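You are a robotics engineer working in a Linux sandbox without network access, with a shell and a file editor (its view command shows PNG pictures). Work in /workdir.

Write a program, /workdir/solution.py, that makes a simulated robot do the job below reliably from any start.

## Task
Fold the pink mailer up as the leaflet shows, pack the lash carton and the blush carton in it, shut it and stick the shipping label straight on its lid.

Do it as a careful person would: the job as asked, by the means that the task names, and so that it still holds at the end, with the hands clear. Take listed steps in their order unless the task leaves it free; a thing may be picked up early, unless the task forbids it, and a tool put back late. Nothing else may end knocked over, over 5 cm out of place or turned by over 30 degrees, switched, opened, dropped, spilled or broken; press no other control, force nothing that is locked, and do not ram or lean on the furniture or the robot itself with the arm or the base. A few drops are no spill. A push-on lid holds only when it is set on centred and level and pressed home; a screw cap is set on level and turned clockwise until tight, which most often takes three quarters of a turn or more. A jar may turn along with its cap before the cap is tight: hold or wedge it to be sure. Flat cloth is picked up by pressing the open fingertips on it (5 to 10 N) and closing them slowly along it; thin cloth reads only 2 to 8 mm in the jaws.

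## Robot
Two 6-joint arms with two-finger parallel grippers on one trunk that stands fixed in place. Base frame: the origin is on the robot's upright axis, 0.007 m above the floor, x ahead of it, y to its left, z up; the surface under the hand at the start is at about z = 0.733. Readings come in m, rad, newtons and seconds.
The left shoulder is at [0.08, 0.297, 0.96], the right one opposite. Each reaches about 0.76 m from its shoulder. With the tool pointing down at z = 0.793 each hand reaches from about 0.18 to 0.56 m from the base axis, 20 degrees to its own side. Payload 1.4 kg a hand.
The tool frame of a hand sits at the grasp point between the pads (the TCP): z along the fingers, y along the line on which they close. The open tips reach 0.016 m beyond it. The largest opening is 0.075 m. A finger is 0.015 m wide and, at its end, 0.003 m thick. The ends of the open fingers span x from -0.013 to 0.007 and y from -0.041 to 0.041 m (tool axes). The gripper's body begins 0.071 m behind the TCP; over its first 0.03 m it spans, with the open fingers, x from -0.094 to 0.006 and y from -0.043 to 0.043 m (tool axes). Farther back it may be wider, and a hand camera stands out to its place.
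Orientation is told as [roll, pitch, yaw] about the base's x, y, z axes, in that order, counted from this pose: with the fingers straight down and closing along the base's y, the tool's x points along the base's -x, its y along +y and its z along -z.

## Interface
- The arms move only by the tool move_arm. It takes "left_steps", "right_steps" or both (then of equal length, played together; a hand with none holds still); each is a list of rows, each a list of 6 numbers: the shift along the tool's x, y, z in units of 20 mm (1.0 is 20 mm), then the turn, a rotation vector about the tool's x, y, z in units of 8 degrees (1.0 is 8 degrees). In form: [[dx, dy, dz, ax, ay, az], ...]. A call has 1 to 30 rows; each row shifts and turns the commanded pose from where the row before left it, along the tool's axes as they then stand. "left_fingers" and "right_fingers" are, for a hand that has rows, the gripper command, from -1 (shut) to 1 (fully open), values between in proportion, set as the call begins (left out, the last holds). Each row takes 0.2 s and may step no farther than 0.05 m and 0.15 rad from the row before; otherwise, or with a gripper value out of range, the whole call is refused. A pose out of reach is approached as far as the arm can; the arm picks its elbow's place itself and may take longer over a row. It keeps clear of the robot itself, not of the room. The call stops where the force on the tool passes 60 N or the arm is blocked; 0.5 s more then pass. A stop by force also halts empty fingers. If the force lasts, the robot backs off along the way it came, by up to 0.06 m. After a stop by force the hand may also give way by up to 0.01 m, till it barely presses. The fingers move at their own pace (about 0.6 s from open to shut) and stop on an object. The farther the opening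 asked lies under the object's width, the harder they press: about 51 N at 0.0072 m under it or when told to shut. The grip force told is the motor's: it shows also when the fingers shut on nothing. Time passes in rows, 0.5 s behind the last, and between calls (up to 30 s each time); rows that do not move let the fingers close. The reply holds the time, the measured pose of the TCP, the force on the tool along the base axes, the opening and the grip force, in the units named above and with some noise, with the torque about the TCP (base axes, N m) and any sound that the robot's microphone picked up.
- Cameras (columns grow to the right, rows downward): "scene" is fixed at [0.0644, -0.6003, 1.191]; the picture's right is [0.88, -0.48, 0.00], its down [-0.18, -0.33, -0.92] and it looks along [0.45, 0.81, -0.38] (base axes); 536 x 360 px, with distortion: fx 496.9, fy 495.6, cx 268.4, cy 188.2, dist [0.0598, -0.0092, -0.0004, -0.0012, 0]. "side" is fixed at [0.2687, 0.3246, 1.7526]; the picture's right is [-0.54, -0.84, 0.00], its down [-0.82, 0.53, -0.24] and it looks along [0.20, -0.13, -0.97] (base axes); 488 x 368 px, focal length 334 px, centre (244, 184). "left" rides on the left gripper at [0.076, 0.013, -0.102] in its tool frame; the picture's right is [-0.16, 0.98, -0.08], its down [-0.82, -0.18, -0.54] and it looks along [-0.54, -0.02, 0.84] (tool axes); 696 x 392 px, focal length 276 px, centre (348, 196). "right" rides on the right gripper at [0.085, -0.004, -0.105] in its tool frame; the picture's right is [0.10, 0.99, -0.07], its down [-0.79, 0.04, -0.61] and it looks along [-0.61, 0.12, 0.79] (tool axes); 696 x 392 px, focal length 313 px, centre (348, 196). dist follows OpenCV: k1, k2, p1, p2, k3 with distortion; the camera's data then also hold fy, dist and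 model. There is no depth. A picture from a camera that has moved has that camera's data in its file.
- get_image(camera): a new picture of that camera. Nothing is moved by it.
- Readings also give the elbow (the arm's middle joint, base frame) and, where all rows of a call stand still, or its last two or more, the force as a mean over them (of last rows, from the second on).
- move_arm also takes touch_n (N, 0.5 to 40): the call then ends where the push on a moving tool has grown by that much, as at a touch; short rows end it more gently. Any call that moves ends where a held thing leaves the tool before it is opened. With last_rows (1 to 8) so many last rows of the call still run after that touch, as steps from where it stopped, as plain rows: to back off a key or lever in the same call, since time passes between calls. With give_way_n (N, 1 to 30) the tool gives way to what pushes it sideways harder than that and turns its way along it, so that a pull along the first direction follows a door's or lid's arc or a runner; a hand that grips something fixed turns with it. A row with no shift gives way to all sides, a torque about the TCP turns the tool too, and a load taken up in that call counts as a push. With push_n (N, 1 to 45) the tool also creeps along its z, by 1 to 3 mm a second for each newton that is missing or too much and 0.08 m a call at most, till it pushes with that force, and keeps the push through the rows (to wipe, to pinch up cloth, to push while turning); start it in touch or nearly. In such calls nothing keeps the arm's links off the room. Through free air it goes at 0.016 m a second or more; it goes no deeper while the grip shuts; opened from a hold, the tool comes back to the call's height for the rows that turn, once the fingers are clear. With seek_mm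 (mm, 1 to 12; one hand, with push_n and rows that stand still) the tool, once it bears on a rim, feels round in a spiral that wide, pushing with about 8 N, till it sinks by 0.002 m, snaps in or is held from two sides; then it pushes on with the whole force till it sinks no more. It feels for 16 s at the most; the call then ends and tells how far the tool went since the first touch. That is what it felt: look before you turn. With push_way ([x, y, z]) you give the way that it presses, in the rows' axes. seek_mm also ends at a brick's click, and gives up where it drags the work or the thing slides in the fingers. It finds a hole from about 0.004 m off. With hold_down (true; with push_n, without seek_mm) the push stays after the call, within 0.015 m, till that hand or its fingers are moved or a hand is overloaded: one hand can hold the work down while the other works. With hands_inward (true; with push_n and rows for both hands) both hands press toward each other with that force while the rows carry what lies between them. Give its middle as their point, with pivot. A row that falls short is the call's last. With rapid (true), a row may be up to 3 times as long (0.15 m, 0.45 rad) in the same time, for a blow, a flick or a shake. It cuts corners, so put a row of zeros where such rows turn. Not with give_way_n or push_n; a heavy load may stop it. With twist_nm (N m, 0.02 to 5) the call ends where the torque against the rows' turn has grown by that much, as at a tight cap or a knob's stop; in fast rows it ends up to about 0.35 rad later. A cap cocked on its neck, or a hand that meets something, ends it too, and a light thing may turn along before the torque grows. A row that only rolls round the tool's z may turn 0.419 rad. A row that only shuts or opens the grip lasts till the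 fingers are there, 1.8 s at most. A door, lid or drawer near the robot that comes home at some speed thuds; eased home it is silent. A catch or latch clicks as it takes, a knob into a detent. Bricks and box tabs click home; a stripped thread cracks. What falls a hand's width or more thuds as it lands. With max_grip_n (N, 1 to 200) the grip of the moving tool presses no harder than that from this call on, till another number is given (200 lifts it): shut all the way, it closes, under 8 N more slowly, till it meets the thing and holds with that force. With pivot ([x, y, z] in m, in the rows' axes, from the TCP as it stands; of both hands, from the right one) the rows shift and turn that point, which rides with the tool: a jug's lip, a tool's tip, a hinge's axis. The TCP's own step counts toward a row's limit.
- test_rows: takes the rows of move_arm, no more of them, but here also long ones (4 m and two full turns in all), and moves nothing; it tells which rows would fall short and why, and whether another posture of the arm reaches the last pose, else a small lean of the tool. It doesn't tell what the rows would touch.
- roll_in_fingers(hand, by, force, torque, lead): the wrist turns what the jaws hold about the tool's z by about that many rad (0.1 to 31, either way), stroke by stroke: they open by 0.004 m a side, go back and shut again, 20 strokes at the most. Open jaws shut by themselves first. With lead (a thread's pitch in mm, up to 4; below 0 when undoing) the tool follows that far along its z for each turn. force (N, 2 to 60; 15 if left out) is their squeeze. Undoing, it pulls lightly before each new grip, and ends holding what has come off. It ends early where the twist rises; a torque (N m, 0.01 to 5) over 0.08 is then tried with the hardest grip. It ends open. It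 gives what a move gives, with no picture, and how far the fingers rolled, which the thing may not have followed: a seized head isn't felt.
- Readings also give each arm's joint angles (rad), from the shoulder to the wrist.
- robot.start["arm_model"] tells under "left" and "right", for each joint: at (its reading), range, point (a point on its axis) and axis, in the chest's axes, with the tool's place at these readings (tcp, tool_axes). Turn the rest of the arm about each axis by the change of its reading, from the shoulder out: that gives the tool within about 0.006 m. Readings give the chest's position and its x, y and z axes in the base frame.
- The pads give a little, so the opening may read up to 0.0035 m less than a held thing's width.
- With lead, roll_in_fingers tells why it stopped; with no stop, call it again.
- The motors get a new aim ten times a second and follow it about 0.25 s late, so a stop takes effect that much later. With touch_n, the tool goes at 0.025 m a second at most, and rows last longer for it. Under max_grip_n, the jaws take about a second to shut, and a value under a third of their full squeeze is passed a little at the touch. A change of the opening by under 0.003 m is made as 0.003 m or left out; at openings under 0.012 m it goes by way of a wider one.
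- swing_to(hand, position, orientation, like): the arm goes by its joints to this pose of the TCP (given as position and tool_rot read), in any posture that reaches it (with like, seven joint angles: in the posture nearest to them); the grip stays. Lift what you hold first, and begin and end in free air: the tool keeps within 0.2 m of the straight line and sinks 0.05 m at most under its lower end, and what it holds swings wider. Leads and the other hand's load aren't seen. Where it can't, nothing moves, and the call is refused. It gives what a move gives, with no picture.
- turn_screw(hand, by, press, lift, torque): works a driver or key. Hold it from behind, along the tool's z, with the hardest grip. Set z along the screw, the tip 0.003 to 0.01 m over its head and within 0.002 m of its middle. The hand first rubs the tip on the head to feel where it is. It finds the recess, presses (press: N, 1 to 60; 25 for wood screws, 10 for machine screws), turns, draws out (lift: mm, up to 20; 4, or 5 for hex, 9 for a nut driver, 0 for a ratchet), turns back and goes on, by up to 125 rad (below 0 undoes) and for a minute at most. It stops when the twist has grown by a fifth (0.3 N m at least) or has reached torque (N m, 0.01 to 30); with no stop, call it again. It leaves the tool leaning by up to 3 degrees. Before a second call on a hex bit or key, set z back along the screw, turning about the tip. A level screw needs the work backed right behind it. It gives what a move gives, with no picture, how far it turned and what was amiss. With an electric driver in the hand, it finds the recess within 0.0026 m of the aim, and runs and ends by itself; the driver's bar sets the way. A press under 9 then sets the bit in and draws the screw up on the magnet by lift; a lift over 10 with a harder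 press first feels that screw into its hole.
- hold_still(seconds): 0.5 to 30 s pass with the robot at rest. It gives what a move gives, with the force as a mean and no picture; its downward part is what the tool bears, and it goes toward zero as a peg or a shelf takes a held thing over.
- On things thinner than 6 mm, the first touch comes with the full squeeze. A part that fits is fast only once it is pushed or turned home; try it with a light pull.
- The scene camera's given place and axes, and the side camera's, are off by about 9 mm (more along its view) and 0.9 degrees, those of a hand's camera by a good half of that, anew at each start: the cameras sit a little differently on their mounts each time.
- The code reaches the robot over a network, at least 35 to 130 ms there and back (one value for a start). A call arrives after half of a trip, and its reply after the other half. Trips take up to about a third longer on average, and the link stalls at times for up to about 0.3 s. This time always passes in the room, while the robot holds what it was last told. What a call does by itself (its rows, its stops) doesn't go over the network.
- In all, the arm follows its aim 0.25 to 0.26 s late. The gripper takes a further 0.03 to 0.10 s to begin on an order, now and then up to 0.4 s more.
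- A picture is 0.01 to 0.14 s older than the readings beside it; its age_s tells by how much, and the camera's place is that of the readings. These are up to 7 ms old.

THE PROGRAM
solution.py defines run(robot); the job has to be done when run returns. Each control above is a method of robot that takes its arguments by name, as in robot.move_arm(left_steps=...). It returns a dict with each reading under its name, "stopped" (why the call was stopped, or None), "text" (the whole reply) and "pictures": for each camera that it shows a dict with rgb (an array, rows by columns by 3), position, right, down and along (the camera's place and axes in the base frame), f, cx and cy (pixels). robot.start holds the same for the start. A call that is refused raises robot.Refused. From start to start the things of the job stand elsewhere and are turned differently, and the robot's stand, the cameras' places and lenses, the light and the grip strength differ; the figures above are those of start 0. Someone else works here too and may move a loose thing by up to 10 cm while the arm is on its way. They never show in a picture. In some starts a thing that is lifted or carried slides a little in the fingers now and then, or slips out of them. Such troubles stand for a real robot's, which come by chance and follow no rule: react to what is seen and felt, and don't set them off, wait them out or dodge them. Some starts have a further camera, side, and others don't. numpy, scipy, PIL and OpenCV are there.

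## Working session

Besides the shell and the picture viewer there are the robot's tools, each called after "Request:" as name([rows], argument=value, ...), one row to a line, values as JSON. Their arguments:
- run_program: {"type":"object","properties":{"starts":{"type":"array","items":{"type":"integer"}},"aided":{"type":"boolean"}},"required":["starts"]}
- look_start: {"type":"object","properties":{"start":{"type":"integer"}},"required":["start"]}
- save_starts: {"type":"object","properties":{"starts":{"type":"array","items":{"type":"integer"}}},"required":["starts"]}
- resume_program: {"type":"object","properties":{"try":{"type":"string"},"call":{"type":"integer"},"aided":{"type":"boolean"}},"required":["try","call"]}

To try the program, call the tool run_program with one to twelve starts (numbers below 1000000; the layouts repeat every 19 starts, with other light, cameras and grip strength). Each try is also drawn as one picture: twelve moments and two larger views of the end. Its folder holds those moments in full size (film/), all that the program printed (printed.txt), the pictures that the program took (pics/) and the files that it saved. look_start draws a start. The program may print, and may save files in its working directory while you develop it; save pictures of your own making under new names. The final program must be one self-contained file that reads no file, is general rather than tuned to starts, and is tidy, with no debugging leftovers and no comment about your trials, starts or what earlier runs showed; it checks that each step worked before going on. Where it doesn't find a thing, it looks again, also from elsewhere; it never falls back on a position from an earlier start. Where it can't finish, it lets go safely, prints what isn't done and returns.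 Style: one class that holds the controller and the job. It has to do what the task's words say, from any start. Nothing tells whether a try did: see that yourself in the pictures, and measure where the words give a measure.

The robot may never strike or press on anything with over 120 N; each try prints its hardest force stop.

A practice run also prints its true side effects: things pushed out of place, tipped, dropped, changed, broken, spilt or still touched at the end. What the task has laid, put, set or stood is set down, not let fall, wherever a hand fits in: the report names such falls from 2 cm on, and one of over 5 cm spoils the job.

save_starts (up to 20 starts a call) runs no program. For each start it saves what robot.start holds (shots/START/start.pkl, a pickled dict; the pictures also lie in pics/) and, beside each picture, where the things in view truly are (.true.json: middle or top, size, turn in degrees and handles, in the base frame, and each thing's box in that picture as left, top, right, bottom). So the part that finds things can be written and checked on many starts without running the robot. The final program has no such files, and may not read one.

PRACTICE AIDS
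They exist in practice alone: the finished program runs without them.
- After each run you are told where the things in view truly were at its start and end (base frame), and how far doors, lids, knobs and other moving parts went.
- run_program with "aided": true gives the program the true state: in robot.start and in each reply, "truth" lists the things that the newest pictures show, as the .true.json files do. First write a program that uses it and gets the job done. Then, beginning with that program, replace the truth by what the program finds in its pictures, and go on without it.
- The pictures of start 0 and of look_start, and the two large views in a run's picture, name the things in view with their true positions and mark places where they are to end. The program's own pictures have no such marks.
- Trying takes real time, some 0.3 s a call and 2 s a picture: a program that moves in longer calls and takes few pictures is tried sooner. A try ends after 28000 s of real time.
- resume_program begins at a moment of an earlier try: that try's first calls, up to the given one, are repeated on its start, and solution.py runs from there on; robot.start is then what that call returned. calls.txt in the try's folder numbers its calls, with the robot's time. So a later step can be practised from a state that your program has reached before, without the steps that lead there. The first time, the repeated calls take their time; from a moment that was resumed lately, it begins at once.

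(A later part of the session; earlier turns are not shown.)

```bash
cd /workdir && cat rep.py; cat opt.py; cat mont.py
```

```text
"""my own rough physics model of arms + blank.  python3 rep.py [state-to-load] [key=value ...]"""
import sys,pickle,numpy as np,mujoco,cv2,importlib.util,traceback,json,glob,time,os
from scipy.spatial import ConvexHull
sp=importlib.util.spec_from_file_location('S',os.environ.get('SOL','/workdir/solution.py')); S=importlib.util.module_from_spec(sp); sp.loader.exec_module(S)
D=S.DEG; v=lambda a:' '.join('%.6g'%x for x in np.ravel(a))
def prism(c,z0,z1): c=np.array(c,float); return np.r_[np.c_[c,np.full(len(c),z0)],np.c_[c,np.full(len(c),z1)]]
def box(x0,x1,y0,y1,z0,z1): return prism([(x0,y0),(x1,y0),(x1,y1),(x0,y1)],z0,z1)
def rod(a,b,r,r2=None):
    a,b=np.array(a,float),np.array(b,float); R=S.aimed(b-a,(.3,.5,.8)); t=np.arange(8)*np.pi/4; c=np.c_[np.cos(t),np.sin(t)]@R[:,:2].T
    return np.r_[a+r*c,b+(r2 or r)*c]
SEC=[(16,-6,2),(-1,-14,5),(-21,-34,10.5),(-38,-58,18),(-56,-60,26)]
def finger(s): return [np.array([(x,s*y,z) for z,xb,t in SEC[i:i+2] for x in(xb,6.5) for y in(1,t)]) for i in range(4)]+[box(-95,-58,s*.5,s*12,-56,-42),np.array([(x,s*y,z) for z,xb,t in((15.5,-5.5,1.6),(-21,-20,7)) for x in(xb,6) for y in(0,t)])]
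ARM={6:[('slider',box(-94,6,-43,43,-80,-57)),('wrist',rod((-44,0,-80),(-44,0,-195),31)),('cam',box(76,108,-16,16,-131,-99)),('stalk',rod((-14,0,-108),(78,0,-113),6))],
     3:[('j5',rod((25,0,-74),(95,0,-74),33)),('j4',rod((0,-35,0),(0,35,0),31))],2:[('fore',rod((0,0,40),(225,0,60),42,33))],1:[('upper',rod((0,0,0),(0,0,264),35))]}
def parts(name):
    c=S.PANELS[name][3]
    if name=='floor':
        P=[box(-89,89,-56.5,56.5,0,2.7)]
        for s in(-1,1): P+=[box(s*94,s*98.2,-56.5,56.5,0,2.7)]
        return P
    P=[prism(c,0,2.7)]
    if 'inner' in name: s=np.sign(c[0][0]); P+=[box(s*229,s*232.6,y*19,y*39,0,2.7) for y in(-1,1)]
    return P
def layout(n):
    T={}
    for f in glob.glob(f'/workdir/shots/{n}/pics/*.true.json'):
        d=json.load(open(f))
        for t in (d if isinstance(d,list) else d['things']): T[t['name']]=t
    l=T['shipping label']; y=(l['yaw']+90)*D
    T['label feeder']=dict(centre=np.array(l['centre'])+[.04*np.cos(y),.04*np.sin(y),-.0375],size=[.12,.118,.075],yaw=l['yaw'])
    return T
def draw(polys,eye,at,size=(520,400),f=700):
    """polys: (vertices, colour, simplices)"""
    R=S.aimed(np.array(at,float)-eye,np.cross(np.array(at,float)-eye,(1e-3,0,1))); W,H=size; im=np.full((H,W,3),225,np.uint8); Z=np.zeros((H,W),np.float32); I=np.zeros((H,W),np.int16)
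    for k,(V,col) in enumerate(polys):
        L=(V-eye)@R; hull=ConvexHull(L)
        if L[:,2].min()<20: continue
        P=L[:,:2]/L[:,2:]*f+[W/2,H/2]
        for tri,e in zip(hull.simplices,hull.equations):
            if e[3]<=1e-6: continue
            p=P[tri]; x0,y0=np.maximum(p.min(0).astype(int)-1,0); x1,y1=np.minimum(p.max(0).astype(int)+2,[W,H])
            if x1<=x0 or y1<=y0: continue
            m=np.zeros((y1-y0,x1-x0),np.uint8); cv2.fillConvexPoly(m,np.int32((p-[x0,y0])*16),1,shift=4)
            yy,xx=np.ogrid[y0:y1,x0:x1]; z=np.minimum(-(e[0]*(xx-W/2)/f+e[1]*(yy-H/2)/f+e[2])/e[3],1/L[tri,2].min()); m=(m>0)&(z>Z[y0:y1,x0:x1])
            Z[y0:y1,x0:x1][m]=z[m]; I[y0:y1,x0:x1][m]=k+1; im[y0:y1,x0:x1][m]=np.array(col)*(.65+.35*(e[:3]@[-.4,-.6,-.69]))
    e=(I!=np.roll(I,1,0))|(I!=np.roll(I,1,1)); im[e]=im[e]*.55
    return im
def colour(n): return (200,130,90) if n.startswith('L.') else (90,170,110) if n.startswith('R.') else (120,120,120) if 'feeder' in n else (40,140,250) if 'carton' in n else (120,200,250) if 'ear' in n or 'wing' in n else (190,160,250)
VIEWS=dict(f=(0,-650,420),l=(-700,-60,260),r=(700,-60,260),b=(60,750,300),t=(0,-30,850),bl=(-450,450,450),fl=(-420,-480,400),F=(0,-750,60),L=(-750,0,60),R=(750,0,60),B=(0,750,60))
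def views(polys,B,which,zoom=1,at=(0,20,60)): return np.hstack([draw(polys,S.carry(B,VIEWS[w]),S.carry(B,at),(440,360),750*zoom) for w in which.split()])
class Rep:
    class Refused(Exception): pass
    def __init__(s,n=9,mu=.9,muf=.5,jf=1.5,mut=.32,muc=.45,crease=1.,seed=0,err=0.,x=None,y=None,yaw=None,**k):
        T=s.T=layout(int(n)); m=T['pink mailer']; s.z=z=m['foot_top_z'][0]; meshes=[]; s.verts=[]; s.rng=np.random.default_rng(int(seed))
        if x is not None: m['centre']=[x/1e3,y/1e3,0]; m['yaw']=yaw
        if k.get('clear'):
            for i,nm in enumerate(('lash carton','blush carton','label feeder')): T[nm]['centre']=[1.2,i*.3,T[nm]['centre'][2]]
        def g(name,V,cls,extra=''):
            meshes.append(f'<mesh name="m{len(meshes)}" vertex="{v(np.array(V)/1e3)}"/>'); s.verts.append((f'{name}#{len(meshes)}',np.array(V,float)))
            if name[1]=='.': extra='contype="2" conaffinity="5"' if name[0]=='L' else 'contype="4" conaffinity="3"'
            return f'<geom name="{name}#{len(meshes)}" type="mesh" mesh="m{len(meshes)-1}" class="{cls}" {extra}/>'
        def panel(name,origin):
            par,way,cr,c=S.PANELS[name]; h=np.array([way[0]*cr,way[1]*cr,1.35]) if par else np.zeros(3)
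            head=f'<body name="{name}" pos="{v((h-origin)/1e3)}"><joint name="{name}" axis="{way[1]} {-way[0]} 0" range="-0.6 {2.95 if 'wing' in name or name=='tuck' else 2.65 if name in ('front',) or 'ear' in name else 2.443}" damping="0.004" armature="2e-5" frictionloss="0.004" solreflimit="0.004 1"/>' if par else f'<body name="floor" pos="{v(m["centre"][:2])} {z}" euler="0 0 {m["yaw"]*D}"><freejoint/>'
            return head+''.join(g(name,P-h,'card') for P in parts(name))+''.join(panel(k,h) for k in S.PANELS if S.PANELS[k][0]==name)+'</body>'
        W=panel('floor',0); act=''; eq=''
        for h,sg in S.SIDE.items():
            H=h[0].upper()+'.'; p=np.array([60,300*sg,960.])
            for i in range(6):
                W+=f'<body pos="{v(p/1e3)}" gravcomp="1"><inertial pos="{v(S.LINKS[i]/2e3)}" mass="{[.2,1.4,1,.45,.4,.7][i]}" diaginertia=".001 .001 .001"/><joint name="{h}{i}" axis="{v(np.eye(3)[S.AXES[i]])}" armature="{[.03,.002][i>2]}" damping="{[6,6,5,1.5,.7,.5][i]}" frictionloss="{jf*[.35,.35,.35,.08,.04,.04][i]}"/>'+''.join(g(H+a,V,'arm') for a,V in ARM.get(i,[])); p=S.LINKS[i]
                act+=f'<position joint="{h}{i}" kp="{S.STIFFNESS[i]/1e3/(1+S.GIVE[i])}"/>'
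            W+=f'<body name="{h}" pos="{v(p/1e3)}" xyaxes="-1 0 0 0 1 0">'+''.join(g(H+a,V,'arm') for a,V in ARM[6])
            for q in(-1,1):
                W+=f'<body name="{h}f{q}" gravcomp="1"><inertial pos="0 0 -.03" mass=".07" diaginertia="3e-5 3e-5 3e-5"/><joint name="{h}f{q}" type="slide" axis="0 {q} 0" range="0 .0375" damping="300" armature="1" solreflimit="0.004 1"/>'+''.join(g(H+['tip','fing','fin','fin','fin','pad'][i],V,['arm','pad'][i==5]) for i,V in enumerate(finger(q)))+'</body>'
                act+=f'<position joint="{h}f{q}" kp="14000" forcerange="-51 51"/>'
            eq+=f'<equality><joint joint1="{h}f1" joint2="{h}f-1" solref="0.004 1"/></equality><contact><exclude body1="{h}f1" body2="{h}f-1"/></contact>'
            W+='</body>'*7; eq+='<equality>'+''.join(f'<weld name="{h}>{k}" body1="{h}" body2="{k}" active="false" solref="0.004 1" solimp="0.995 0.999 0.001" torquescale="0.05"/>' for k in S.PANELS)+'</equality>'
        for nm in('lash carton','blush carton','label feeder'):
            t=T[nm]; a=np.array(t['size'])*500
            W+=f'<body name="{nm}" pos="{v(t["centre"])}" euler="0 0 {t["yaw"]*D}">'+('<freejoint/>' if 'carton' in nm else '')+g(nm,box(-a[0],a[0],-a[1],a[1],-a[2],a[2]),'card','density="400"')+'</body>'
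        X=f'''<mujoco><compiler angle="radian"/><option timestep="0.002" integrator="implicitfast" cone="elliptic" impratio="10" iterations="60" tolerance="1e-9"><flag multiccd="enable"/></option><default><geom solref="0.004 1" solimp="0.98 0.998 0.0005"/>
        <default class="card"><geom density="170" friction="{muc}"/></default><default class="arm"><geom mass="0" friction="{muf}" priority="2"/></default><default class="pad"><geom mass="0" friction="{mu} 0.03 0.01" condim="4" priority="3"/></default></default>
        <asset>{"".join(meshes)}</asset><worldbody><geom name="table#" type="plane" size="2 2 1" pos="0 0 {z}" friction="{mut}" priority="1"/>{W}</worldbody><actuator>{act}</actuator>{eq}</mujoco>'''
        s.m=m=mujoco.MjModel.from_xml_string(X); s.d=d=mujoco.MjData(m); s.names=[k for k in S.PANELS if k!='floor']
        s.j=np.array([m.joint(k).id for k in s.names]); s.q=m.jnt_qposadr[s.j]; s.peak=np.full(len(s.j),13*D); s.relax=np.zeros(len(s.j)); s.rest=np.zeros(len(s.j))
        s.My=crease*np.array([{'front':190,'back':190,'lid':174,'tuck':170,'ear':58,'outer':114,'top':107,'inner':107,'wing':80}[k.split()[-1]] for k in s.names])*.00172
        s.aim={h:S.pose((300,200*sg,z*1e3+200),S.DOWN) for h,sg in S.SIDE.items()}; s.grip={h:75. for h in S.SIDE}; s.cmd={}
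        s.qa={h:m.joint(h+'0').qposadr[0] for h in S.SIDE}; s.touch={}; s.film=[]
        for i,h in enumerate(S.SIDE):
            s.cmd[h]=S.arm_joints(h,s.aim[h])[0]; d.qpos[s.qa[h]:][:8]=d.ctrl[8*i:8*i+8]=np.r_[s.cmd[h],.0375,.0375]
        s.gn=[m.geom(i).name.split('#')[0] for i in range(m.ngeom)]; s.play(.2); s.start=s.reply(); s.start['time']=0
        s.start['pictures']=pickle.load(open(f'/workdir/shots/{int(n)}/start.pkl','rb'))['pictures']
    KEYS=('peak','relax','rest','aim','grip','cmd')
    def state(s): return pickle.dumps((s.d.qpos,s.d.ctrl,s.d.time,s.m.actuator_forcerange,s.m.eq_data,s.d.eq_active,[getattr(s,k) for k in s.KEYS]))
    def load(s,b):
        s.d.qpos[:],s.d.ctrl[:],s.d.time,s.m.actuator_forcerange[:],s.m.eq_data[:],s.d.eq_active[:],r=pickle.loads(b); s.__dict__.update(zip(s.KEYS,r)); s.play(.02)
    def play(s,t,to=None):
        m,d=s.m,s.d; n=int(round(t/.02)); a=dict(s.cmd); f=np.zeros(6)
        for k in range(n):
            for i,h in enumerate(S.SIDE):
                if to and h in to: s.cmd[h]=a[h]+(to[h]-a[h])*(k+1)/n
                d.ctrl[8*i:8*i+6]+=(s.cmd[h]-d.ctrl[8*i:8*i+6])*.2; d.ctrl[8*i+6:8*i+8]+=np.clip((s.grip[h] if s.grip[h]>.01 else -5)/2e3-d.ctrl[8*i+6],-.00125,.00125)
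            q=d.qpos[s.q]; s.peak=np.maximum(s.peak,q); s.relax+=(q>s.peak-.1)*(q>1)*(1-s.relax)*.02/4
            s.rest=(s.peak-13*D)*(.5+.09*s.relax); m.dof_frictionloss[m.jnt_dofadr[s.j]]=.085*s.My; m.dof_solimp[m.jnt_dofadr[s.j],:2]=.999; m.dof_solref[m.jnt_dofadr[s.j],0]=.004; m.qpos_spring[s.q]=s.rest; m.jnt_stiffness[s.j]=s.My*(.92-.25*(1-np.exp(-(s.peak-13*D)/.5)))/(s.peak-(s.peak-13*D)*.5)
            for h in S.SIDE:
                a1,a2=s.names.index(h+' top'),s.names.index(h+' inner'); H=h[0].upper()
                if q[a1]+q[a2]>172*D and min(q[:2])>83.5*D and max([0]+[v for k_,v in s.touch.items() if k_.startswith((H+'.fin',H+'.tip',H+'.sli')) and k_.endswith((h+' inner',h+' top'))])>13: s.relax[a1]=s.relax[a2]=9
            lk=s.relax>2; m.qpos_spring[s.q[lk]]=90*D; m.jnt_stiffness[s.j[lk]]=3; s.relax[lk]=9; m.jnt_stiffness[s.j[:2][lk[:2]]]=10
            mujoco.mj_step(m,d,10)
            if k%5==4 or k==0:
                pads={}
                for i in range(d.ncon):
                    a1,b1=sorted(s.gn[x] for x in d.contact.geom[i])
                    if a1[1]=='.':
                        mujoco.mj_contactForce(m,d,i,f); key=a1+'>'+b1; h='left' if a1[0]=='L' else 'right'
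                        if a1[2:]=='pad' and b1 in S.PANELS and f[0]>1: pads.setdefault((h,b1),set()).add(max(d.contact.geom[i]))
                        if not(b1 in S.PANELS and d.eq_active[m.equality(f'{h}>{b1}').id]): s.touch[key]=max(s.touch.get(key,0),f[0])
                for h in S.SIDE:
                    for p in S.PANELS:
                        e=m.equality(f'{h}>{p}').id
                        if s.grip[h]>.01: d.eq_active[e]=0
                        elif len(pads.get((h,p),()))==2 and not d.eq_active[e] and d.actuator_force[8*(h=='right')+6]<-24 and d.qpos[s.qa[h]+6]<.0016:
                            G=S.invert(s.frame(h))@s.frame(p); m.eq_data[e,:10]=np.r_[0,0,0,G[:3,3]/1e3,np.roll(S.Rotation.from_matrix(G[:3,:3]).as_quat(),1)]; d.eq_active[e]=1
    def frame(s,name): b=s.d.body(name); return S.pose(b.xpos*1e3,b.xmat.reshape(3,3))
    def reply(s,text=''):
        d=s.d; r=dict(stopped=None,text=text,time=round(d.time,1),pictures={})
        for i,h in enumerate(S.SIDE):
            q=d.qpos[s.qa[h]:][:8].copy(); q[:6]+=(d.ctrl[8*i:8*i+6]-q[:6])*S.GIVE/(1+S.GIVE); F=S.arm_frames(h,q[:6]); r[h+'_position']=F[6][:3,3]/1e3; r[h+'_tool_rot']=S.Rotation.from_matrix(F[6][:3,:3]@S.DOWN).as_euler('xyz')
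            J=np.c_[S.joint_torques(F,F[6][:3,3],np.eye(3))/1e3,[f[:3,a] for f,a in zip(F,S.AXES)]]; w=-np.linalg.lstsq(J,d.actuator_force[8*i:8*i+6],rcond=1e-2)[0]
            r[h+'_wrist_force']=w[:3]; r[h+'_torque']=w[3:]; r[h+'_gripper_width']=max(0,q[6]+q[7]); r[h+'_finger_force']=-d.actuator_force[8*i+6]
        def thing(n,F,p=(0,0,0)): return dict(name=n,centre=S.carry(F,p)/1e3,yaw=S.yaw_of(F)/D,tilt=round(np.arccos(min(1,F[2,2]))/D),size=s.T[n]['size'])
        r['truth']=[thing('pink mailer',s.frame('floor'),(0,0,1.35))]+[thing(n,s.frame(n)) for n in('lash carton','blush carton','label feeder')]+[s.T['shipping label']]+[dict(name=S.TRUE_NAME[k],now=a/D) for k,a in zip(s.names,d.qpos[s.q])]
        return r
    def move_arm(s,max_grip_n=None,**k):
        hs=[h for h in S.SIDE if h+'_steps' in k]
        for h in hs:
            if h+'_fingers' in k: s.grip[h]=(k[h+'_fingers']+1)*37.5
            if max_grip_n: i=8*(h=='right')+6; s.m.actuator_forcerange[i:i+2,0]=-min(25,max_grip_n); s.m.dof_damping[s.m.jnt_dofadr[s.m.actuator_trnid[i:i+2,0]]]=min(300,20*max_grip_n)
        for rows in zip(*[k[h+'_steps'] for h in hs]):
            for h,row in zip(hs,rows): s.aim[h]=s.aim[h]@S.nudge(np.array(row)*([20]*3+[8*D]*3))
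            to={h:S.arm_joints(h,s.aim[h])[0] for h in hs}
            for h in hs:
                if S.body_gap(S.arm_frames(h,to[h]))<0: s.touch[h+' GUARD']=99
            g=S.ball_gap(*[S.arm_balls(S.arm_frames(h,to.get(h,s.cmd[h]))) for h in S.SIDE])
            if g<12: s.touch['GHOST']=max(s.touch.get('GHOST',0),12-g)
            s.play(.2,to)
        s.play(.5); return s.reply(s.sound())
    def sound(s):
        a=dict(zip(s.names,s.d.qpos[s.q]/D)); now={h for h in S.SIDE if a[h+' top']>79 and a[h+' top']+a[h+' inner']>176}; new=now-getattr(s,'home',now); s.home=now
        return 'heard: click, click' if new else ''
    def hold_still(s,seconds): s.play(seconds); return s.reply()
    def get_image(s,camera): return dict(text="",truth=s.reply()["truth"],pictures={camera:s.start['pictures'][camera]})
    def snap(s,which='bl',zoom=1,at=(0,20,60),tag=''):
        P=[(S.carry(s.frame(int(s.m.geom(n).bodyid[0])),V),colour(n)) for n,V in s.verts if 'upper' not in n]; F=s.frame('floor')
        for w in which.split():
            im=views(P,S.level_pose(*F[:3,3],S.yaw_of(F)),w,zoom,at); cv2.putText(im,f'{s.d.time:.0f}s {w} {tag}',(4,16),0,.5,(0,0,0)); s.film.append(im)
def sheet(F,name,cols=3):
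    F=F+[F[0]*0]*(-len(F)%cols if len(F)>cols else 0); cv2.imwrite(name,np.vstack([np.hstack(F[i:i+cols]) for i in range(0,len(F),cols)]))
def trial(tag=None,**o):
    rep=Rep(**o); R=S.Rec(rep); j=S.MailerJob(R); R.job=j; R.rep=rep; R.opt=o
    if tag: b,d=pickle.load(open(f'/workdir/st/{tag}.pkl','rb')); rep.load(b); j.__dict__.update(d); R.upd(rep.reply())
    else: j.box=S.true_box(R.T); j.table=j.box[2,3]; j.gauge=np.eye(4); tag='cal'
    if o.get('err'):
        for h in S.SIDE: j.errors[h][9:12]=rep.rng.normal(0,o['err'],3)
    try: S.experiment(j,tag)
    except Exception: print(' <'.join(f'{f.name}:{f.lineno}' for f in traceback.extract_tb(sys.exc_info()[2])[:0:-1]),repr(sys.exc_info()[1]))
    return rep,j
if __name__=='__main__':
    o={a.split('=')[0]:float(a.split('=')[1]) for a in sys.argv[1:] if '=' in a}; t=time.time()
    rep,j=trial(*[a for a in sys.argv[1:] if '=' not in a],**o); print('took %.0f s'%(time.time()-t))
    if rep.film: sheet(rep.film,'/workdir/v/rep.png')
"""clearance-based design of hand orientations (dev only)"""
import os; os.environ['SOL']='/workdir/lib.py'
from lib import *
import rep
from scipy.spatial import cKDTree,ConvexHull
def cloud(V,step=9):
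    P=[]
    for t in ConvexHull(V).simplices:
        a,b,c=V[t]; n=int(max(np.linalg.norm(b-a),np.linalg.norm(c-a),np.linalg.norm(c-b))/step)+1
        P+=[a+(b-a)*i/n+(c-a)*k/n for i in range(n+1) for k in range(n+1-i)]
    P=np.r_[V,P]; return P[np.unique((P/step*1.2).round(),axis=0,return_index=True)[1]]
PARTS=[(f,n,cloud(V,9 if f==6 else 16)) for f in (6,3,2) for n,V in rep.ARM[f]]
FING={s:np.concatenate([cloud(V,7) for V in rep.finger(s)[:5]]) for s in(-1,1)}
NAMES=np.array(sum([[n]*len(P) for f,n,P in PARTS],[])+['finger']*(len(FING[1])+len(FING[-1])))
TIPS=np.r_[np.zeros(sum(len(p[2]) for p in PARTS),bool),FING[-1][:,2]>-4,FING[1][:,2]>-4]
def points(h,tool,w=0):
    q,m=arm_joints(h,tool); F=arm_frames(h,q)
    return np.concatenate([carry(F[f],P) for f,n,P in PARTS]+[carry(F[6],FING[s]+[0,s*w/2,0]) for s in(-1,1)]),F,m
def J(B):
    j=MailerJob.__new__(MailerJob); j.box=B; j.table=B[2,3]; return j
def BX(x,y,d): return level_pose(x,y,740,(d-90)*DEG)
def pgap(P,frame,half):
    b=np.abs(carry(invert(frame),P))-half; d=np.linalg.norm(np.maximum(b,0),axis=1)+np.minimum(b.max(1),0); i=d.argmin(); return d[i],i
RECT={n:(np.min(c[3],0),np.max(c[3],0)) for n,c in PANELS.items()}
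def margins(B,spots,angles,touch=None,widths=None,blocks=()):
    """dict name -> margin (mm-ish).  touch: hand -> panels that the whole finger may touch"""
    M={}; P={}; G={}; fr=folded(angles)
    for h,(tip,push) in spots.items():
        push=push[0]; w=(widths or {}).get(h,0); P[h],F,m=points(h,tip@pose(-TIP),w); H=h[0]; M[H+' reach']=m/DEG*2
        q=arm_joints(h,F[6])[0]; Jm=joint_torques(F,tip[:3,3],np.eye(3)); g=q+Jm@push*(1+GIVE)/STIFFNESS
        G[h],FG,mg=points(h,arm_frames(h,g)[6],w); M[H+' greach']=min((g-LOW).min(),(HIGH-g).min(),mg)/DEG*2+6; M[H+' body']=min(body_gap(F),body_gap(FG))*.6
        if push.any(): M[H+' stiff']=np.linalg.eigvalsh(Jm.T@(Jm/STIFFNESS[:,None]))[0]*25
        Q,N=P[h][~TIPS],NAMES[~TIPS]; i=Q[:,2].argmin(); M[f'{H} {N[i]}>table']=Q[i,2]-B[2,3]+(8 if N[i]=='finger' else 0)
        low=Q[:,2]<B[2,3]+330; Q,N=Q[low],N[low]
        for n,(lo,hi) in RECT.items():
            if abs(fr[n][2,2]-1)<1e-6 and abs(fr[n][2,3])<1: continue
            k=N!='finger' if n in (touch or {}).get(h,()) else slice(None)
            d,i=pgap(Q[k],B@fr[n]@pose((*(lo+hi)/2,1.35)),np.array((*(hi-lo)/2,1.35))); M[f'{H} {N[k][i]}>{n}']=d
        for name,f,half in blocks: d,i=pgap(Q,f,half); M[f'{H} {N[i]}>{name}']=d
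    if len(P)==2:
        for tag,X in(('arms',P),('ghost',G)):
            d,k=cKDTree(X['right']).query(X['left'],distance_upper_bound=45); i=d.argmin()
            if np.isfinite(d[i]): M[f'{tag} {NAMES[i]}>{NAMES[k[i]]}']=d[i]-3-.15*(d<7).sum()
    return M
def worst(scenes):
    W={}
    for i,s in enumerate(scenes):
        for k,v in margins(*s).items():
            if v<W.get(k,(99,))[0]: W[k]=(v,i)
    return sorted(W.items(),key=lambda kv:kv[1])
def show(scenes,n=6): print('  '+', '.join(f'{k} {v:.0f}@{i}' for k,(v,i) in worst(scenes)[:n]))
def optimise(make,x0,sd,iters=12,pop=24,seed=0,pen=None,soft=4):
    rng=np.random.default_rng(seed); x=np.array(x0,float); sd=np.array(sd,float)
    def score(x): v=np.array([v for _,(v,_) in worst(make(x))]); return -soft*np.log(np.exp(-v/soft).sum())-(pen(x) if pen else 0)
    best=(score(x),x)
    for it in range(iters):
        X=x+sd*rng.normal(size=(pop,len(x))); S=np.array([score(p) for p in X]); X,S=np.r_[X,[best[1]]],np.r_[S,best[0]]; o=np.argsort(-S)[:max(3,pop//5)]
        best=(S[o[0]],X[o[0]]); sd=.65*sd+.35*np.sqrt(((X[o]-x)**2).mean(0)); x=X[o].mean(0)
    print(best[1].round().astype(int).tolist(),round(best[0])); show(make(best[1])); return best[1]
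import sys,cv2,numpy as np,glob
# usage: mont.py out cols width files...
def mont(out,cols,w,files,labels=None):
    ims=[]
    for i,f in enumerate(files):
        im=cv2.imread(f) if isinstance(f,str) else f
        s=w/im.shape[1]; im=cv2.resize(im,None,fx=s,fy=s,interpolation=cv2.INTER_AREA if s<1 else cv2.INTER_CUBIC)
        im=im[:,:w].copy()
        t=labels[i] if labels else (f.split('/')[-1] if isinstance(f,str) else str(i))
        cv2.putText(im,t,(3,14),0,0.45,(0,0,0),3); cv2.putText(im,t,(3,14),0,0.45,(0,255,255),1); ims.append(im)
    rows=[]
    for i in range(0,len(ims),cols):
        r=ims[i:i+cols]; h=max(x.shape[0] for x in r); R=np.zeros((h,w*cols,3),np.uint8)
        for j,x in enumerate(r): R[:x.shape[0],j*w:j*w+x.shape[1]]=x
        rows.append(R)
    cv2.imwrite(out,np.vstack(rows))
if __name__=='__main__': mont(sys.argv[1],int(sys.argv[2]),int(sys.argv[3]),sys.argv[4:])
```

```bash
cd /workdir && python3 -c "
import json,glob
for f in sorted(glob.glob('shots/9/pics/*.true.json'))[:4]:
    print(f)
    d=json.load(open(f))
    for t in (d if isinstance(d,list) else d.get('things',d)):
        if 'mailer ' not in t['name']: print('  ',t)
" | cut -c1-330; ls runs/078_start9 runs/078_start9/pics
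```

```text
shots/9/pics/000_left.true.json
   {'name': 'pink mailer', 'centre': [0.439, 0.037, 0.74], 'size': [0.196, 0.113, 0.003], 'yaw': -90.0, 'tilt': 0, 'foot_top_z': [0.739, 0.742], 'box': [0, 212, 20, 241]}
   {'name': 'lash carton', 'centre': [0.579, 0.375, 0.748], 'size': [0.101, 0.048, 0.018], 'yaw': 176.0, 'tilt': 0, 'foot_top_z': [0.739, 0.757]}
   {'name': 'blush carton', 'centre': [0.628, 0.262, 0.748], 'size': [0.05, 0.05, 0.018], 'yaw': -131.0, 'tilt': 0, 'foot_top_z': [0.739, 0.757]}
   {'name': 'shipping label', 'centre': [0.562, -0.211, 0.814], 'size': [0.06, 0.085, 0.0], 'yaw': -124.0, 'tilt': 0, 'foot_top_z': [0.813, 0.815]}
   {'name': 'label feeder', 'centre': [0.596, -0.234, 0.776], 'size': [0.12, 0.118, 0.075], 'yaw': -124.0, 'tilt': 0, 'foot_top_z': [0.739, 0.814]}
shots/9/pics/000_right.true.json
   {'name': 'pink mailer', 'centre': [0.439, 0.037, 0.74], 'size': [0.196, 0.113, 0.003], 'yaw': -90.0, 'tilt': 0, 'foot_top_z': [0.739, 0.742], 'box': [376, 164, 529, 234]}
   {'name': 'lash carton', 'centre': [0.579, 0.375, 0.748], 'size': [0.101, 0.048, 0.018], 'yaw': 176.0, 'tilt': 0, 'foot_top_z': [0.739, 0.757], 'box': [595, 250, 668, 301]}
   {'name': 'blush carton', 'centre': [0.628, 0.262, 0.748], 'size': [0.05, 0.05, 0.018], 'yaw': -131.0, 'tilt': 0, 'foot_top_z': [0.739, 0.757], 'box': [537, 278, 575, 306]}
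   {'name': 'shipping label', 'centre': [0.562, -0.211, 0.814], 'size': [0.06, 0.085, 0.0], 'yaw': -124.0, 'tilt': 0, 'foot_top_z': [0.813, 0.815], 'box': [286, 284, 306, 313]}
   {'name': 'label feeder', 'centre': [0.596, -0.234, 0.776], 'size': [0.12, 0.118, 0.075], 'yaw': -124.0, 'tilt': 0, 'foot_top_z': [0.739, 0.814], 'box': [284, 262, 316, 339]}
shots/9/pics/000_scene.true.json
   {'name': 'pink mailer', 'centre': [0.439, 0.037, 0.74], 'size': [0.196, 0.113, 0.003], 'yaw': -90.0, 'tilt': 0, 'foot_top_z': [0.739, 0.742], 'box': [193, 230, 301, 299]}
   {'name': 'lash carton', 'centre': [0.579, 0.375, 0.748], 'size': [0.101, 0.048, 0.018], 'yaw': 176.0, 'tilt': 0, 'foot_top_z': [0.739, 0.757], 'box': [230, 171, 261, 189]}
   {'name': 'blush carton', 'centre': [0.628, 0.262, 0.748], 'size': [0.05, 0.05, 0.018], 'yaw': -131.0, 'tilt': 0, 'foot_top_z': [0.739, 0.757], 'box': [264, 184, 291, 201]}
   {'name': 'shipping label', 'centre': [0.562, -0.211, 0.814], 'size': [0.06, 0.085, 0.0], 'yaw': -124.0, 'tilt': 0, 'foot_top_z': [0.813, 0.815], 'box': [367, 262, 439, 291]}
   {'name': 'label feeder', 'centre': [0.596, -0.234, 0.776], 'size': [0.12, 0.118, 0.075], 'yaw': -124.0, 'tilt': 0, 'foot_top_z': [0.739, 0.814], 'box': [383, 254, 494, 359]}
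shots/9/pics/000_side.true.json
   {'name': 'pink mailer', 'centre': [0.439, 0.037, 0.74], 'size': [0.196, 0.113, 0.003], 'yaw': -90.0, 'tilt': 0, 'foot_top_z': [0.739, 0.742], 'box': [224, 166, 300, 242]}
   {'name': 'lash carton', 'centre': [0.579, 0.375, 0.748], 'size': [0.101, 0.048, 0.018], 'yaw': 176.0, 'tilt': 0, 'foot_top_z': [0.739, 0.757], 'box': [121, 244, 161, 285]}
   {'name': 'blush carton', 'centre': [0.628, 0.262, 0.748], 'size': [0.05, 0.05, 0.018], 'yaw': -131.0, 'tilt': 0, 'foot_top_z': [0.739, 0.757], 'box': [147, 210, 168, 231]}
   {'name': 'shipping label', 'centre': [0.562, -0.211, 0.814], 'size': [0.06, 0.085, 0.0], 'yaw': -124.0, 'tilt': 0, 'foot_top_z': [0.813, 0.815], 'box': [270, 91, 295, 121]}
   {'name': 'label feeder', 'centre': [0.596, -0.234, 0.776], 'size': [0.12, 0.118, 0.075], 'yaw': -124.0, 'tilt': 0, 'foot_top_z': [0.739, 0.814], 'box': [254, 74, 299, 126]}
runs/078_start9:
calls.txt
film
film.png
log.pkl
out.txt
pics
printed.txt
solution.py
state_206_shut.pkl

runs/078_start9/pics:
257_side.json
257_side.png
```

```bash
cd /workdir && ls runs/078_start9/film; python3 mont.py v/a.png 2 760 shots/9/pics/000_scene.png shots/6/pics/000_scene.png shots/9/pics/000_right.png shots/6/pics/000_right.png
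```

```text
00_321s.png
01_321s.png
02_339s.png
03_339s.png
04_339s.png
05_339s.png
06_364s.png
07_364s.png
08_364s.png
09_364s.png
10_366s.png
11_366s.png
```

View /workdir/v/a.png

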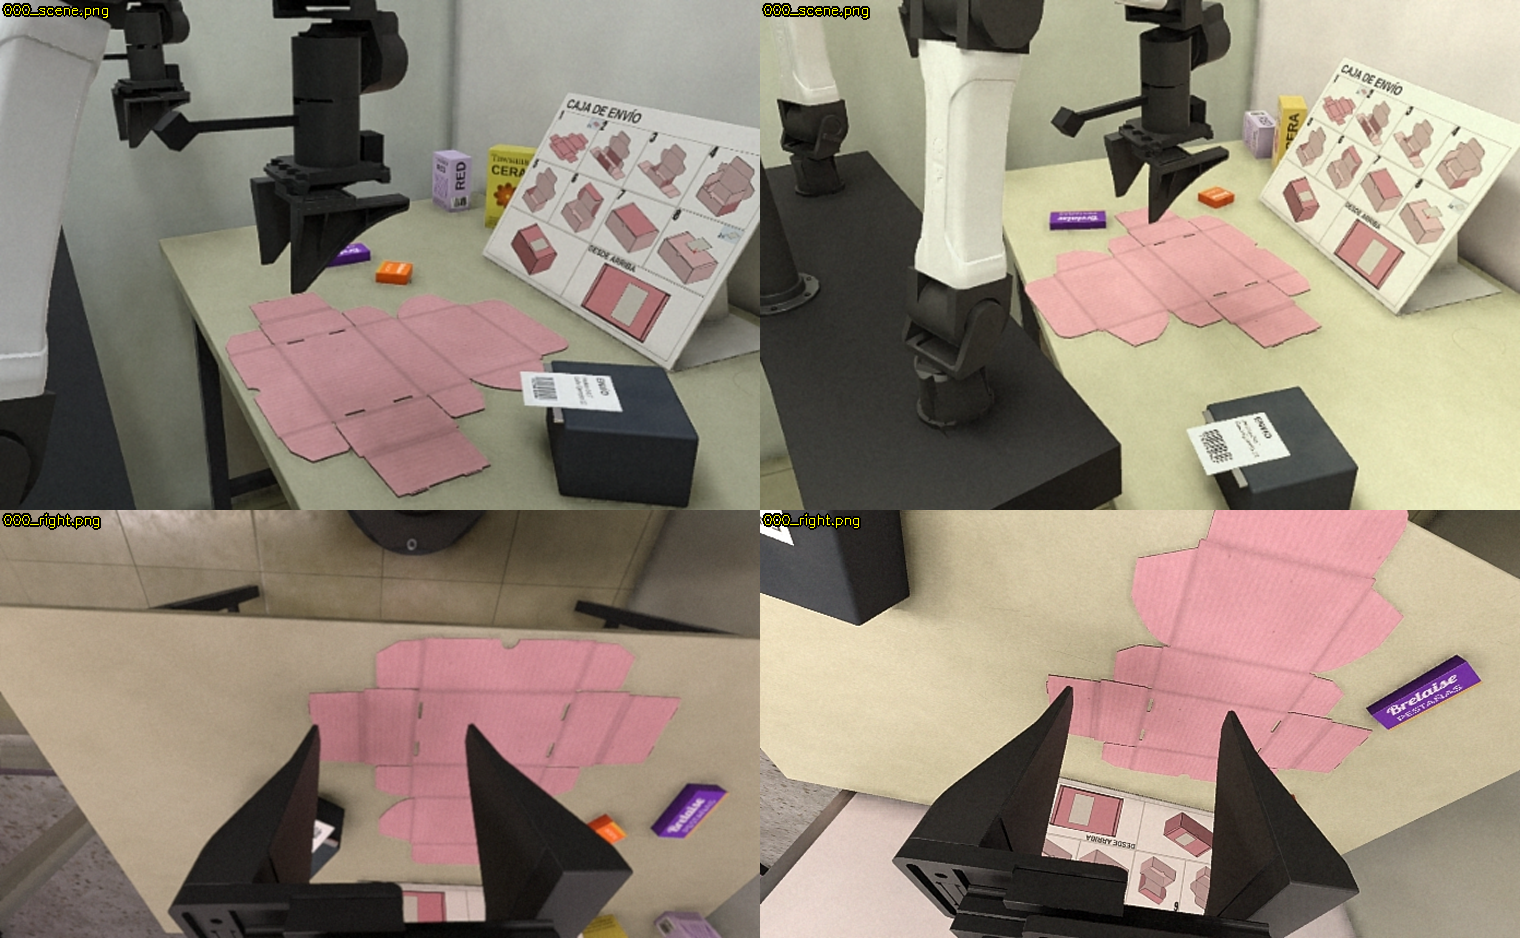

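```bash
cd /workdir && cat > t29.py <<'E'
from opt import *
import rep
def on_label(F,dip,rake,side,back=0,up=0,x=0,roll=0):
    R=turn(1,roll*DEG)@turn(0,-dip*DEG); along=R@slant(90,90+rake); across=R@slant(90,rake)
    return spot(F,np.array([x,-29.5-back,up]),aimed(along,side*across))
def marg(h,T):
    q,m=arm_joints(h,T@pose(-TIP)); F=arm_frames(h,q)
    return min(m/DEG*2-8,body_gap(F),30)
t=rep.layout(6)['shipping label']; F=level_pose(*np.array(t['centre'])*1e3,t['yaw']*DEG)
for dip in (15,25,35,45,55,65,75):
  print(dip,[max((round(min(marg('right',on_label(F,dip,r,s,b,0,x,roll)[0]) for b in(0,16))),r,s,x) for r in range(-80,81,10) for s in(-1,1) for x in(-18,0,18)) for roll in(-40,-20,0,20,40)])
E
python3 t29.py; grep -l "test_rows" dev/*.py
```

```text
15 [(30, 80, -1, 18), (13, 70, -1, 0), (-3, -80, 1, -18), (7, -80, 1, -18), (27, -80, 1, -18)]
25 [(30, 80, -1, 18), (21, 70, -1, 0), (6, -80, 1, -18), (22, -80, 1, -18), (30, -80, 1, 18)]
35 [(30, 80, -1, 18), (22, 70, -1, 18), (15, -80, 1, 0), (30, -80, 1, 18), (30, -70, 1, 0)]
45 [(30, 80, -1, 18), (25, 70, -1, 18), (22, -60, 1, 0), (30, -70, 1, 0), (30, -70, 1, 0)]
55 [(30, 80, -1, 18), (26, 70, -1, 18), (26, -60, 1, -18), (30, -70, 1, 0), (30, -70, 1, -18)]
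65 [(30, 80, -1, 18), (26, -50, 1, -18), (30, -60, 1, -18), (30, -70, 1, 0), (30, -70, 1, -18)]
75 [(30, 80, -1, 18), (30, -50, 1, -18), (30, -60, 1, -18), (30, -60, 1, -18), (30, -60, 1, -18)]
dev/devlib.py
dev/e12.py
dev/e5.py
```

```bash
cd /workdir && cat > dev/e18.py <<'E'
def lab(j,tag,*hands):
    j.look('scene'); t=j.robot.fresh.get('shipping label'); status(j,tag,*hands)
    if t:
        F=true_pose(j,'shipping label'); dprint('     label',carry(invert(j.box),F[:3,3]).round(1),'yaw %.0f'%(wrap(yaw_of(F)-yaw_of(j.box))/DEG),{k:v for k,v in t.items() if k not in('name','centre','box','yaw')},[n for n in j.robot.fresh if 'label' in n and n not in('shipping label','label feeder')])
def true_pose(j,n):
    t=j.robot.T[n]; return j.gauge@level_pose(*np.array(t['centre'])*1e3,t['yaw']*DEG)
def on_label(F,dip,rake,side,back=0,up=0,draw=0):
    R=turn(0,-dip*DEG); along=R@slant(90,90+rake)
    return spot(F,np.array([0,-29.5-back,up])-draw*along,aimed(along,side*R@slant(90,rake)))
def experiment(j,tag):
    j.move(speed=200,left=[j.near('left',(-120,-30,190),slant(10,0),(0,-1,0))],right=[j.shifted('right',(-20,10,0)),j.shifted('right',(-40,10,130)),j.near('right',(-150,-30,190),slant(10,0),(0,-1,0))])
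    lab(j,'start'); F=true_pose(j,'shipping label')
    j.move(fingers={'right':75},speed=200,right=[spot(F,(0,0,90),aimed(slant(15,90),(0,-1,0)))]); j.look('right')
    g=(25,0,1)
    j.move(fingers={'right':26},speed=200,right=[on_label(F,*g,30,50),on_label(F,*g,28)]); j.settle('right'); j.look('right'); lab(j,'before','right')
    j.move(speed=60,right=[on_label(F,*g)]); j.settle('right'); j.look('right'); lab(j,'in','right')
    j.grip('right'); j.look('right'); lab(j,'grip','right')
    j.move(speed=60,right=[on_label(F,*g,10,70)]); j.look('right'); lab(j,'up','right')
    L=j.box@pose((0,1.5,66))
    j.move(speed=120,right=[on_label(L,*g,0,70)],left=[j.near('left',(-70,30,190),slant(15,0),(-1,0,0))]); j.settle('right'); j.look('right'); j.look('left'); lab(j,'over','right'); keep(j,'over')
E
./build.sh dev/e10.py dev/e18.py
```

```text
(no output)
```

Request:
resume_program(try="078_start9", call=206, aided=true)

```text
start 9: the program ran to its end; ended at 394 s after 30 calls; force stops 0; side effects: order label is still touched; picture: runs/079_start9/film.png
truly, at the start (base frame, m): pink mailer middle [0.439, 0.037, 0.74], turned -90.0 degrees; lash carton middle [0.579, 0.375, 0.748], turned 176.0 degrees; pink mailer inside top [0.443, 0.037, 0.742], turned -90.0 degrees; blush carton middle [0.628, 0.262, 0.748], turned -131.0 degrees; shipping label middle [0.562, -0.211, 0.814], turned -124.0 degrees; pink mailer right front ear middle [0.353, -0.083, 0.74], turned to -0.0 degrees (shut 90.0, open 0.0); pink mailer right outer wall middle [0.44, -0.093, 0.74], turned to -0.0 degrees (shut 90.0, open 0.0); pink mailer right wall top middle [0.44, -0.128, 0.74], turned to 0.0 degrees (shut 90.0, open 0.0); pink mailer right inner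 wall middle [0.44, -0.162, 0.74], turned to 0.0 degrees (shut 90.0, open 0.0); pink mailer front wall middle [0.352, 0.037, 0.74], turned to 0.0 degrees (shut 90.0, open 0.0); pink mailer right back ear middle [0.526, -0.083, 0.74], turned to 0.0 degrees (shut 90.0, open 0.0); pink mailer back wall middle [0.528, 0.037, 0.74], turned to -0.0 degrees (shut 90.0, open 0.0); pink mailer left front ear middle [0.353, 0.157, 0.74], turned to -0.0 degrees (shut 90.0, open 0.0); label feeder middle [0.596, -0.234, 0.776], turned -124.0 degrees; pink mailer left outer wall middle [0.439, 0.167, 0.74], turned to -0.0 degrees (shut 90.0, open 0.0); pink mailer right lid wing middle [0.614, -0.073, 0.74], turned to 0.0 degrees (shut 90.0, open 0.0)
truly, at the end (base frame, m): pink mailer middle [0.44, -0.002, 0.74], turned -94.0 degrees; lash carton middle [0.579, 0.375, 0.748], turned 176.0 degrees; blush carton middle [0.628, 0.262, 0.748], turned -131.0 degrees; shipping label middle [0.439, -0.003, 0.856], turned -93.0 degrees; pink mailer lid middle [0.44, -0.002, 0.801], turned to 91.5 degrees (shut 90.0, open 0.0); pink mailer front wall middle [0.383, 0.002, 0.772], turned to 89.4 degrees (shut 90.0, open 0.0); pink mailer tuck flap middle [0.386, 0.002, 0.771], turned to 88.1 degrees (shut 90.0, open 0.0); pink mailer right wall top middle [0.433, -0.097, 0.804], turned to 88.0 degrees (shut 90.0, open 0.0); pink mailer left wall top middle [0.446, 0.093, 0.804], turned to 86.7 degrees (shut 90.0, open 0.0); pink mailer right lid wing middle [0.435, -0.087, 0.778], turned to 95.4 degrees (shut 90.0, open 0.0); pink mailer left lid wing middle [0.447, 0.082, 0.778], turned to 95.6 degrees (shut 90.0, open 0.0); pink mailer back wall middle [0.496, -0.006, 0.772], turned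 to 90.9 degrees (shut 90.0, open 0.0); pink mailer right front ear middle [0.401, -0.095, 0.771], turned to 89.5 degrees (shut 90.0, open 0.0); pink mailer right inner wall middle [0.433, -0.093, 0.773], turned to 91.4 degrees (shut 90.0, open 0.0); pink mailer left inner wall middle [0.446, 0.089, 0.773], turned to 92.7 degrees (shut 90.0, open 0.0); pink mailer right outer wall middle [0.433, -0.1, 0.772], turned to 89.6 degrees (shut 90.0, open 0.0)
truly, parts that move: pink mailer right front ear turns from 90 (shut) to 0 (open) degrees: -0 at the start, -0 to 89.5 on the way, 89.5 at the end; pink mailer right outer wall turns from 90 (shut) to 0 (open) degrees: -0 at the start, -0 to 89.6 on the way, 89.6 at the end; pink mailer right wall top turns from 90 (shut) to 0 (open) degrees: 0 at the start, 0 to 88 on the way, 88 at the end; pink mailer right inner wall turns from 90 (shut) to 0 (open) degrees: 0 at the start, 0 to 91.4 on the way, 91.4 at the end; pink mailer front wall turns from 90 (shut) to 0 (open) degrees: 0 at the start, 0 to 90.5 on the way, 89.4 at the end; pink mailer right back ear turns from 90 (shut) to 0 (open) degrees: 0 at the start, 0 to 89.5 on the way, 89.5 at the end; pink mailer back wall turns from 90 (shut) to 0 (open) degrees: -0 at the start, -0 to 91.2 on the way, 90.9 at the end; pink mailer left front ear turns from 90 (shut) to 0 (open) degrees: -0 at the start, -0 to 89.5 on the way, 89.5 at the end
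```

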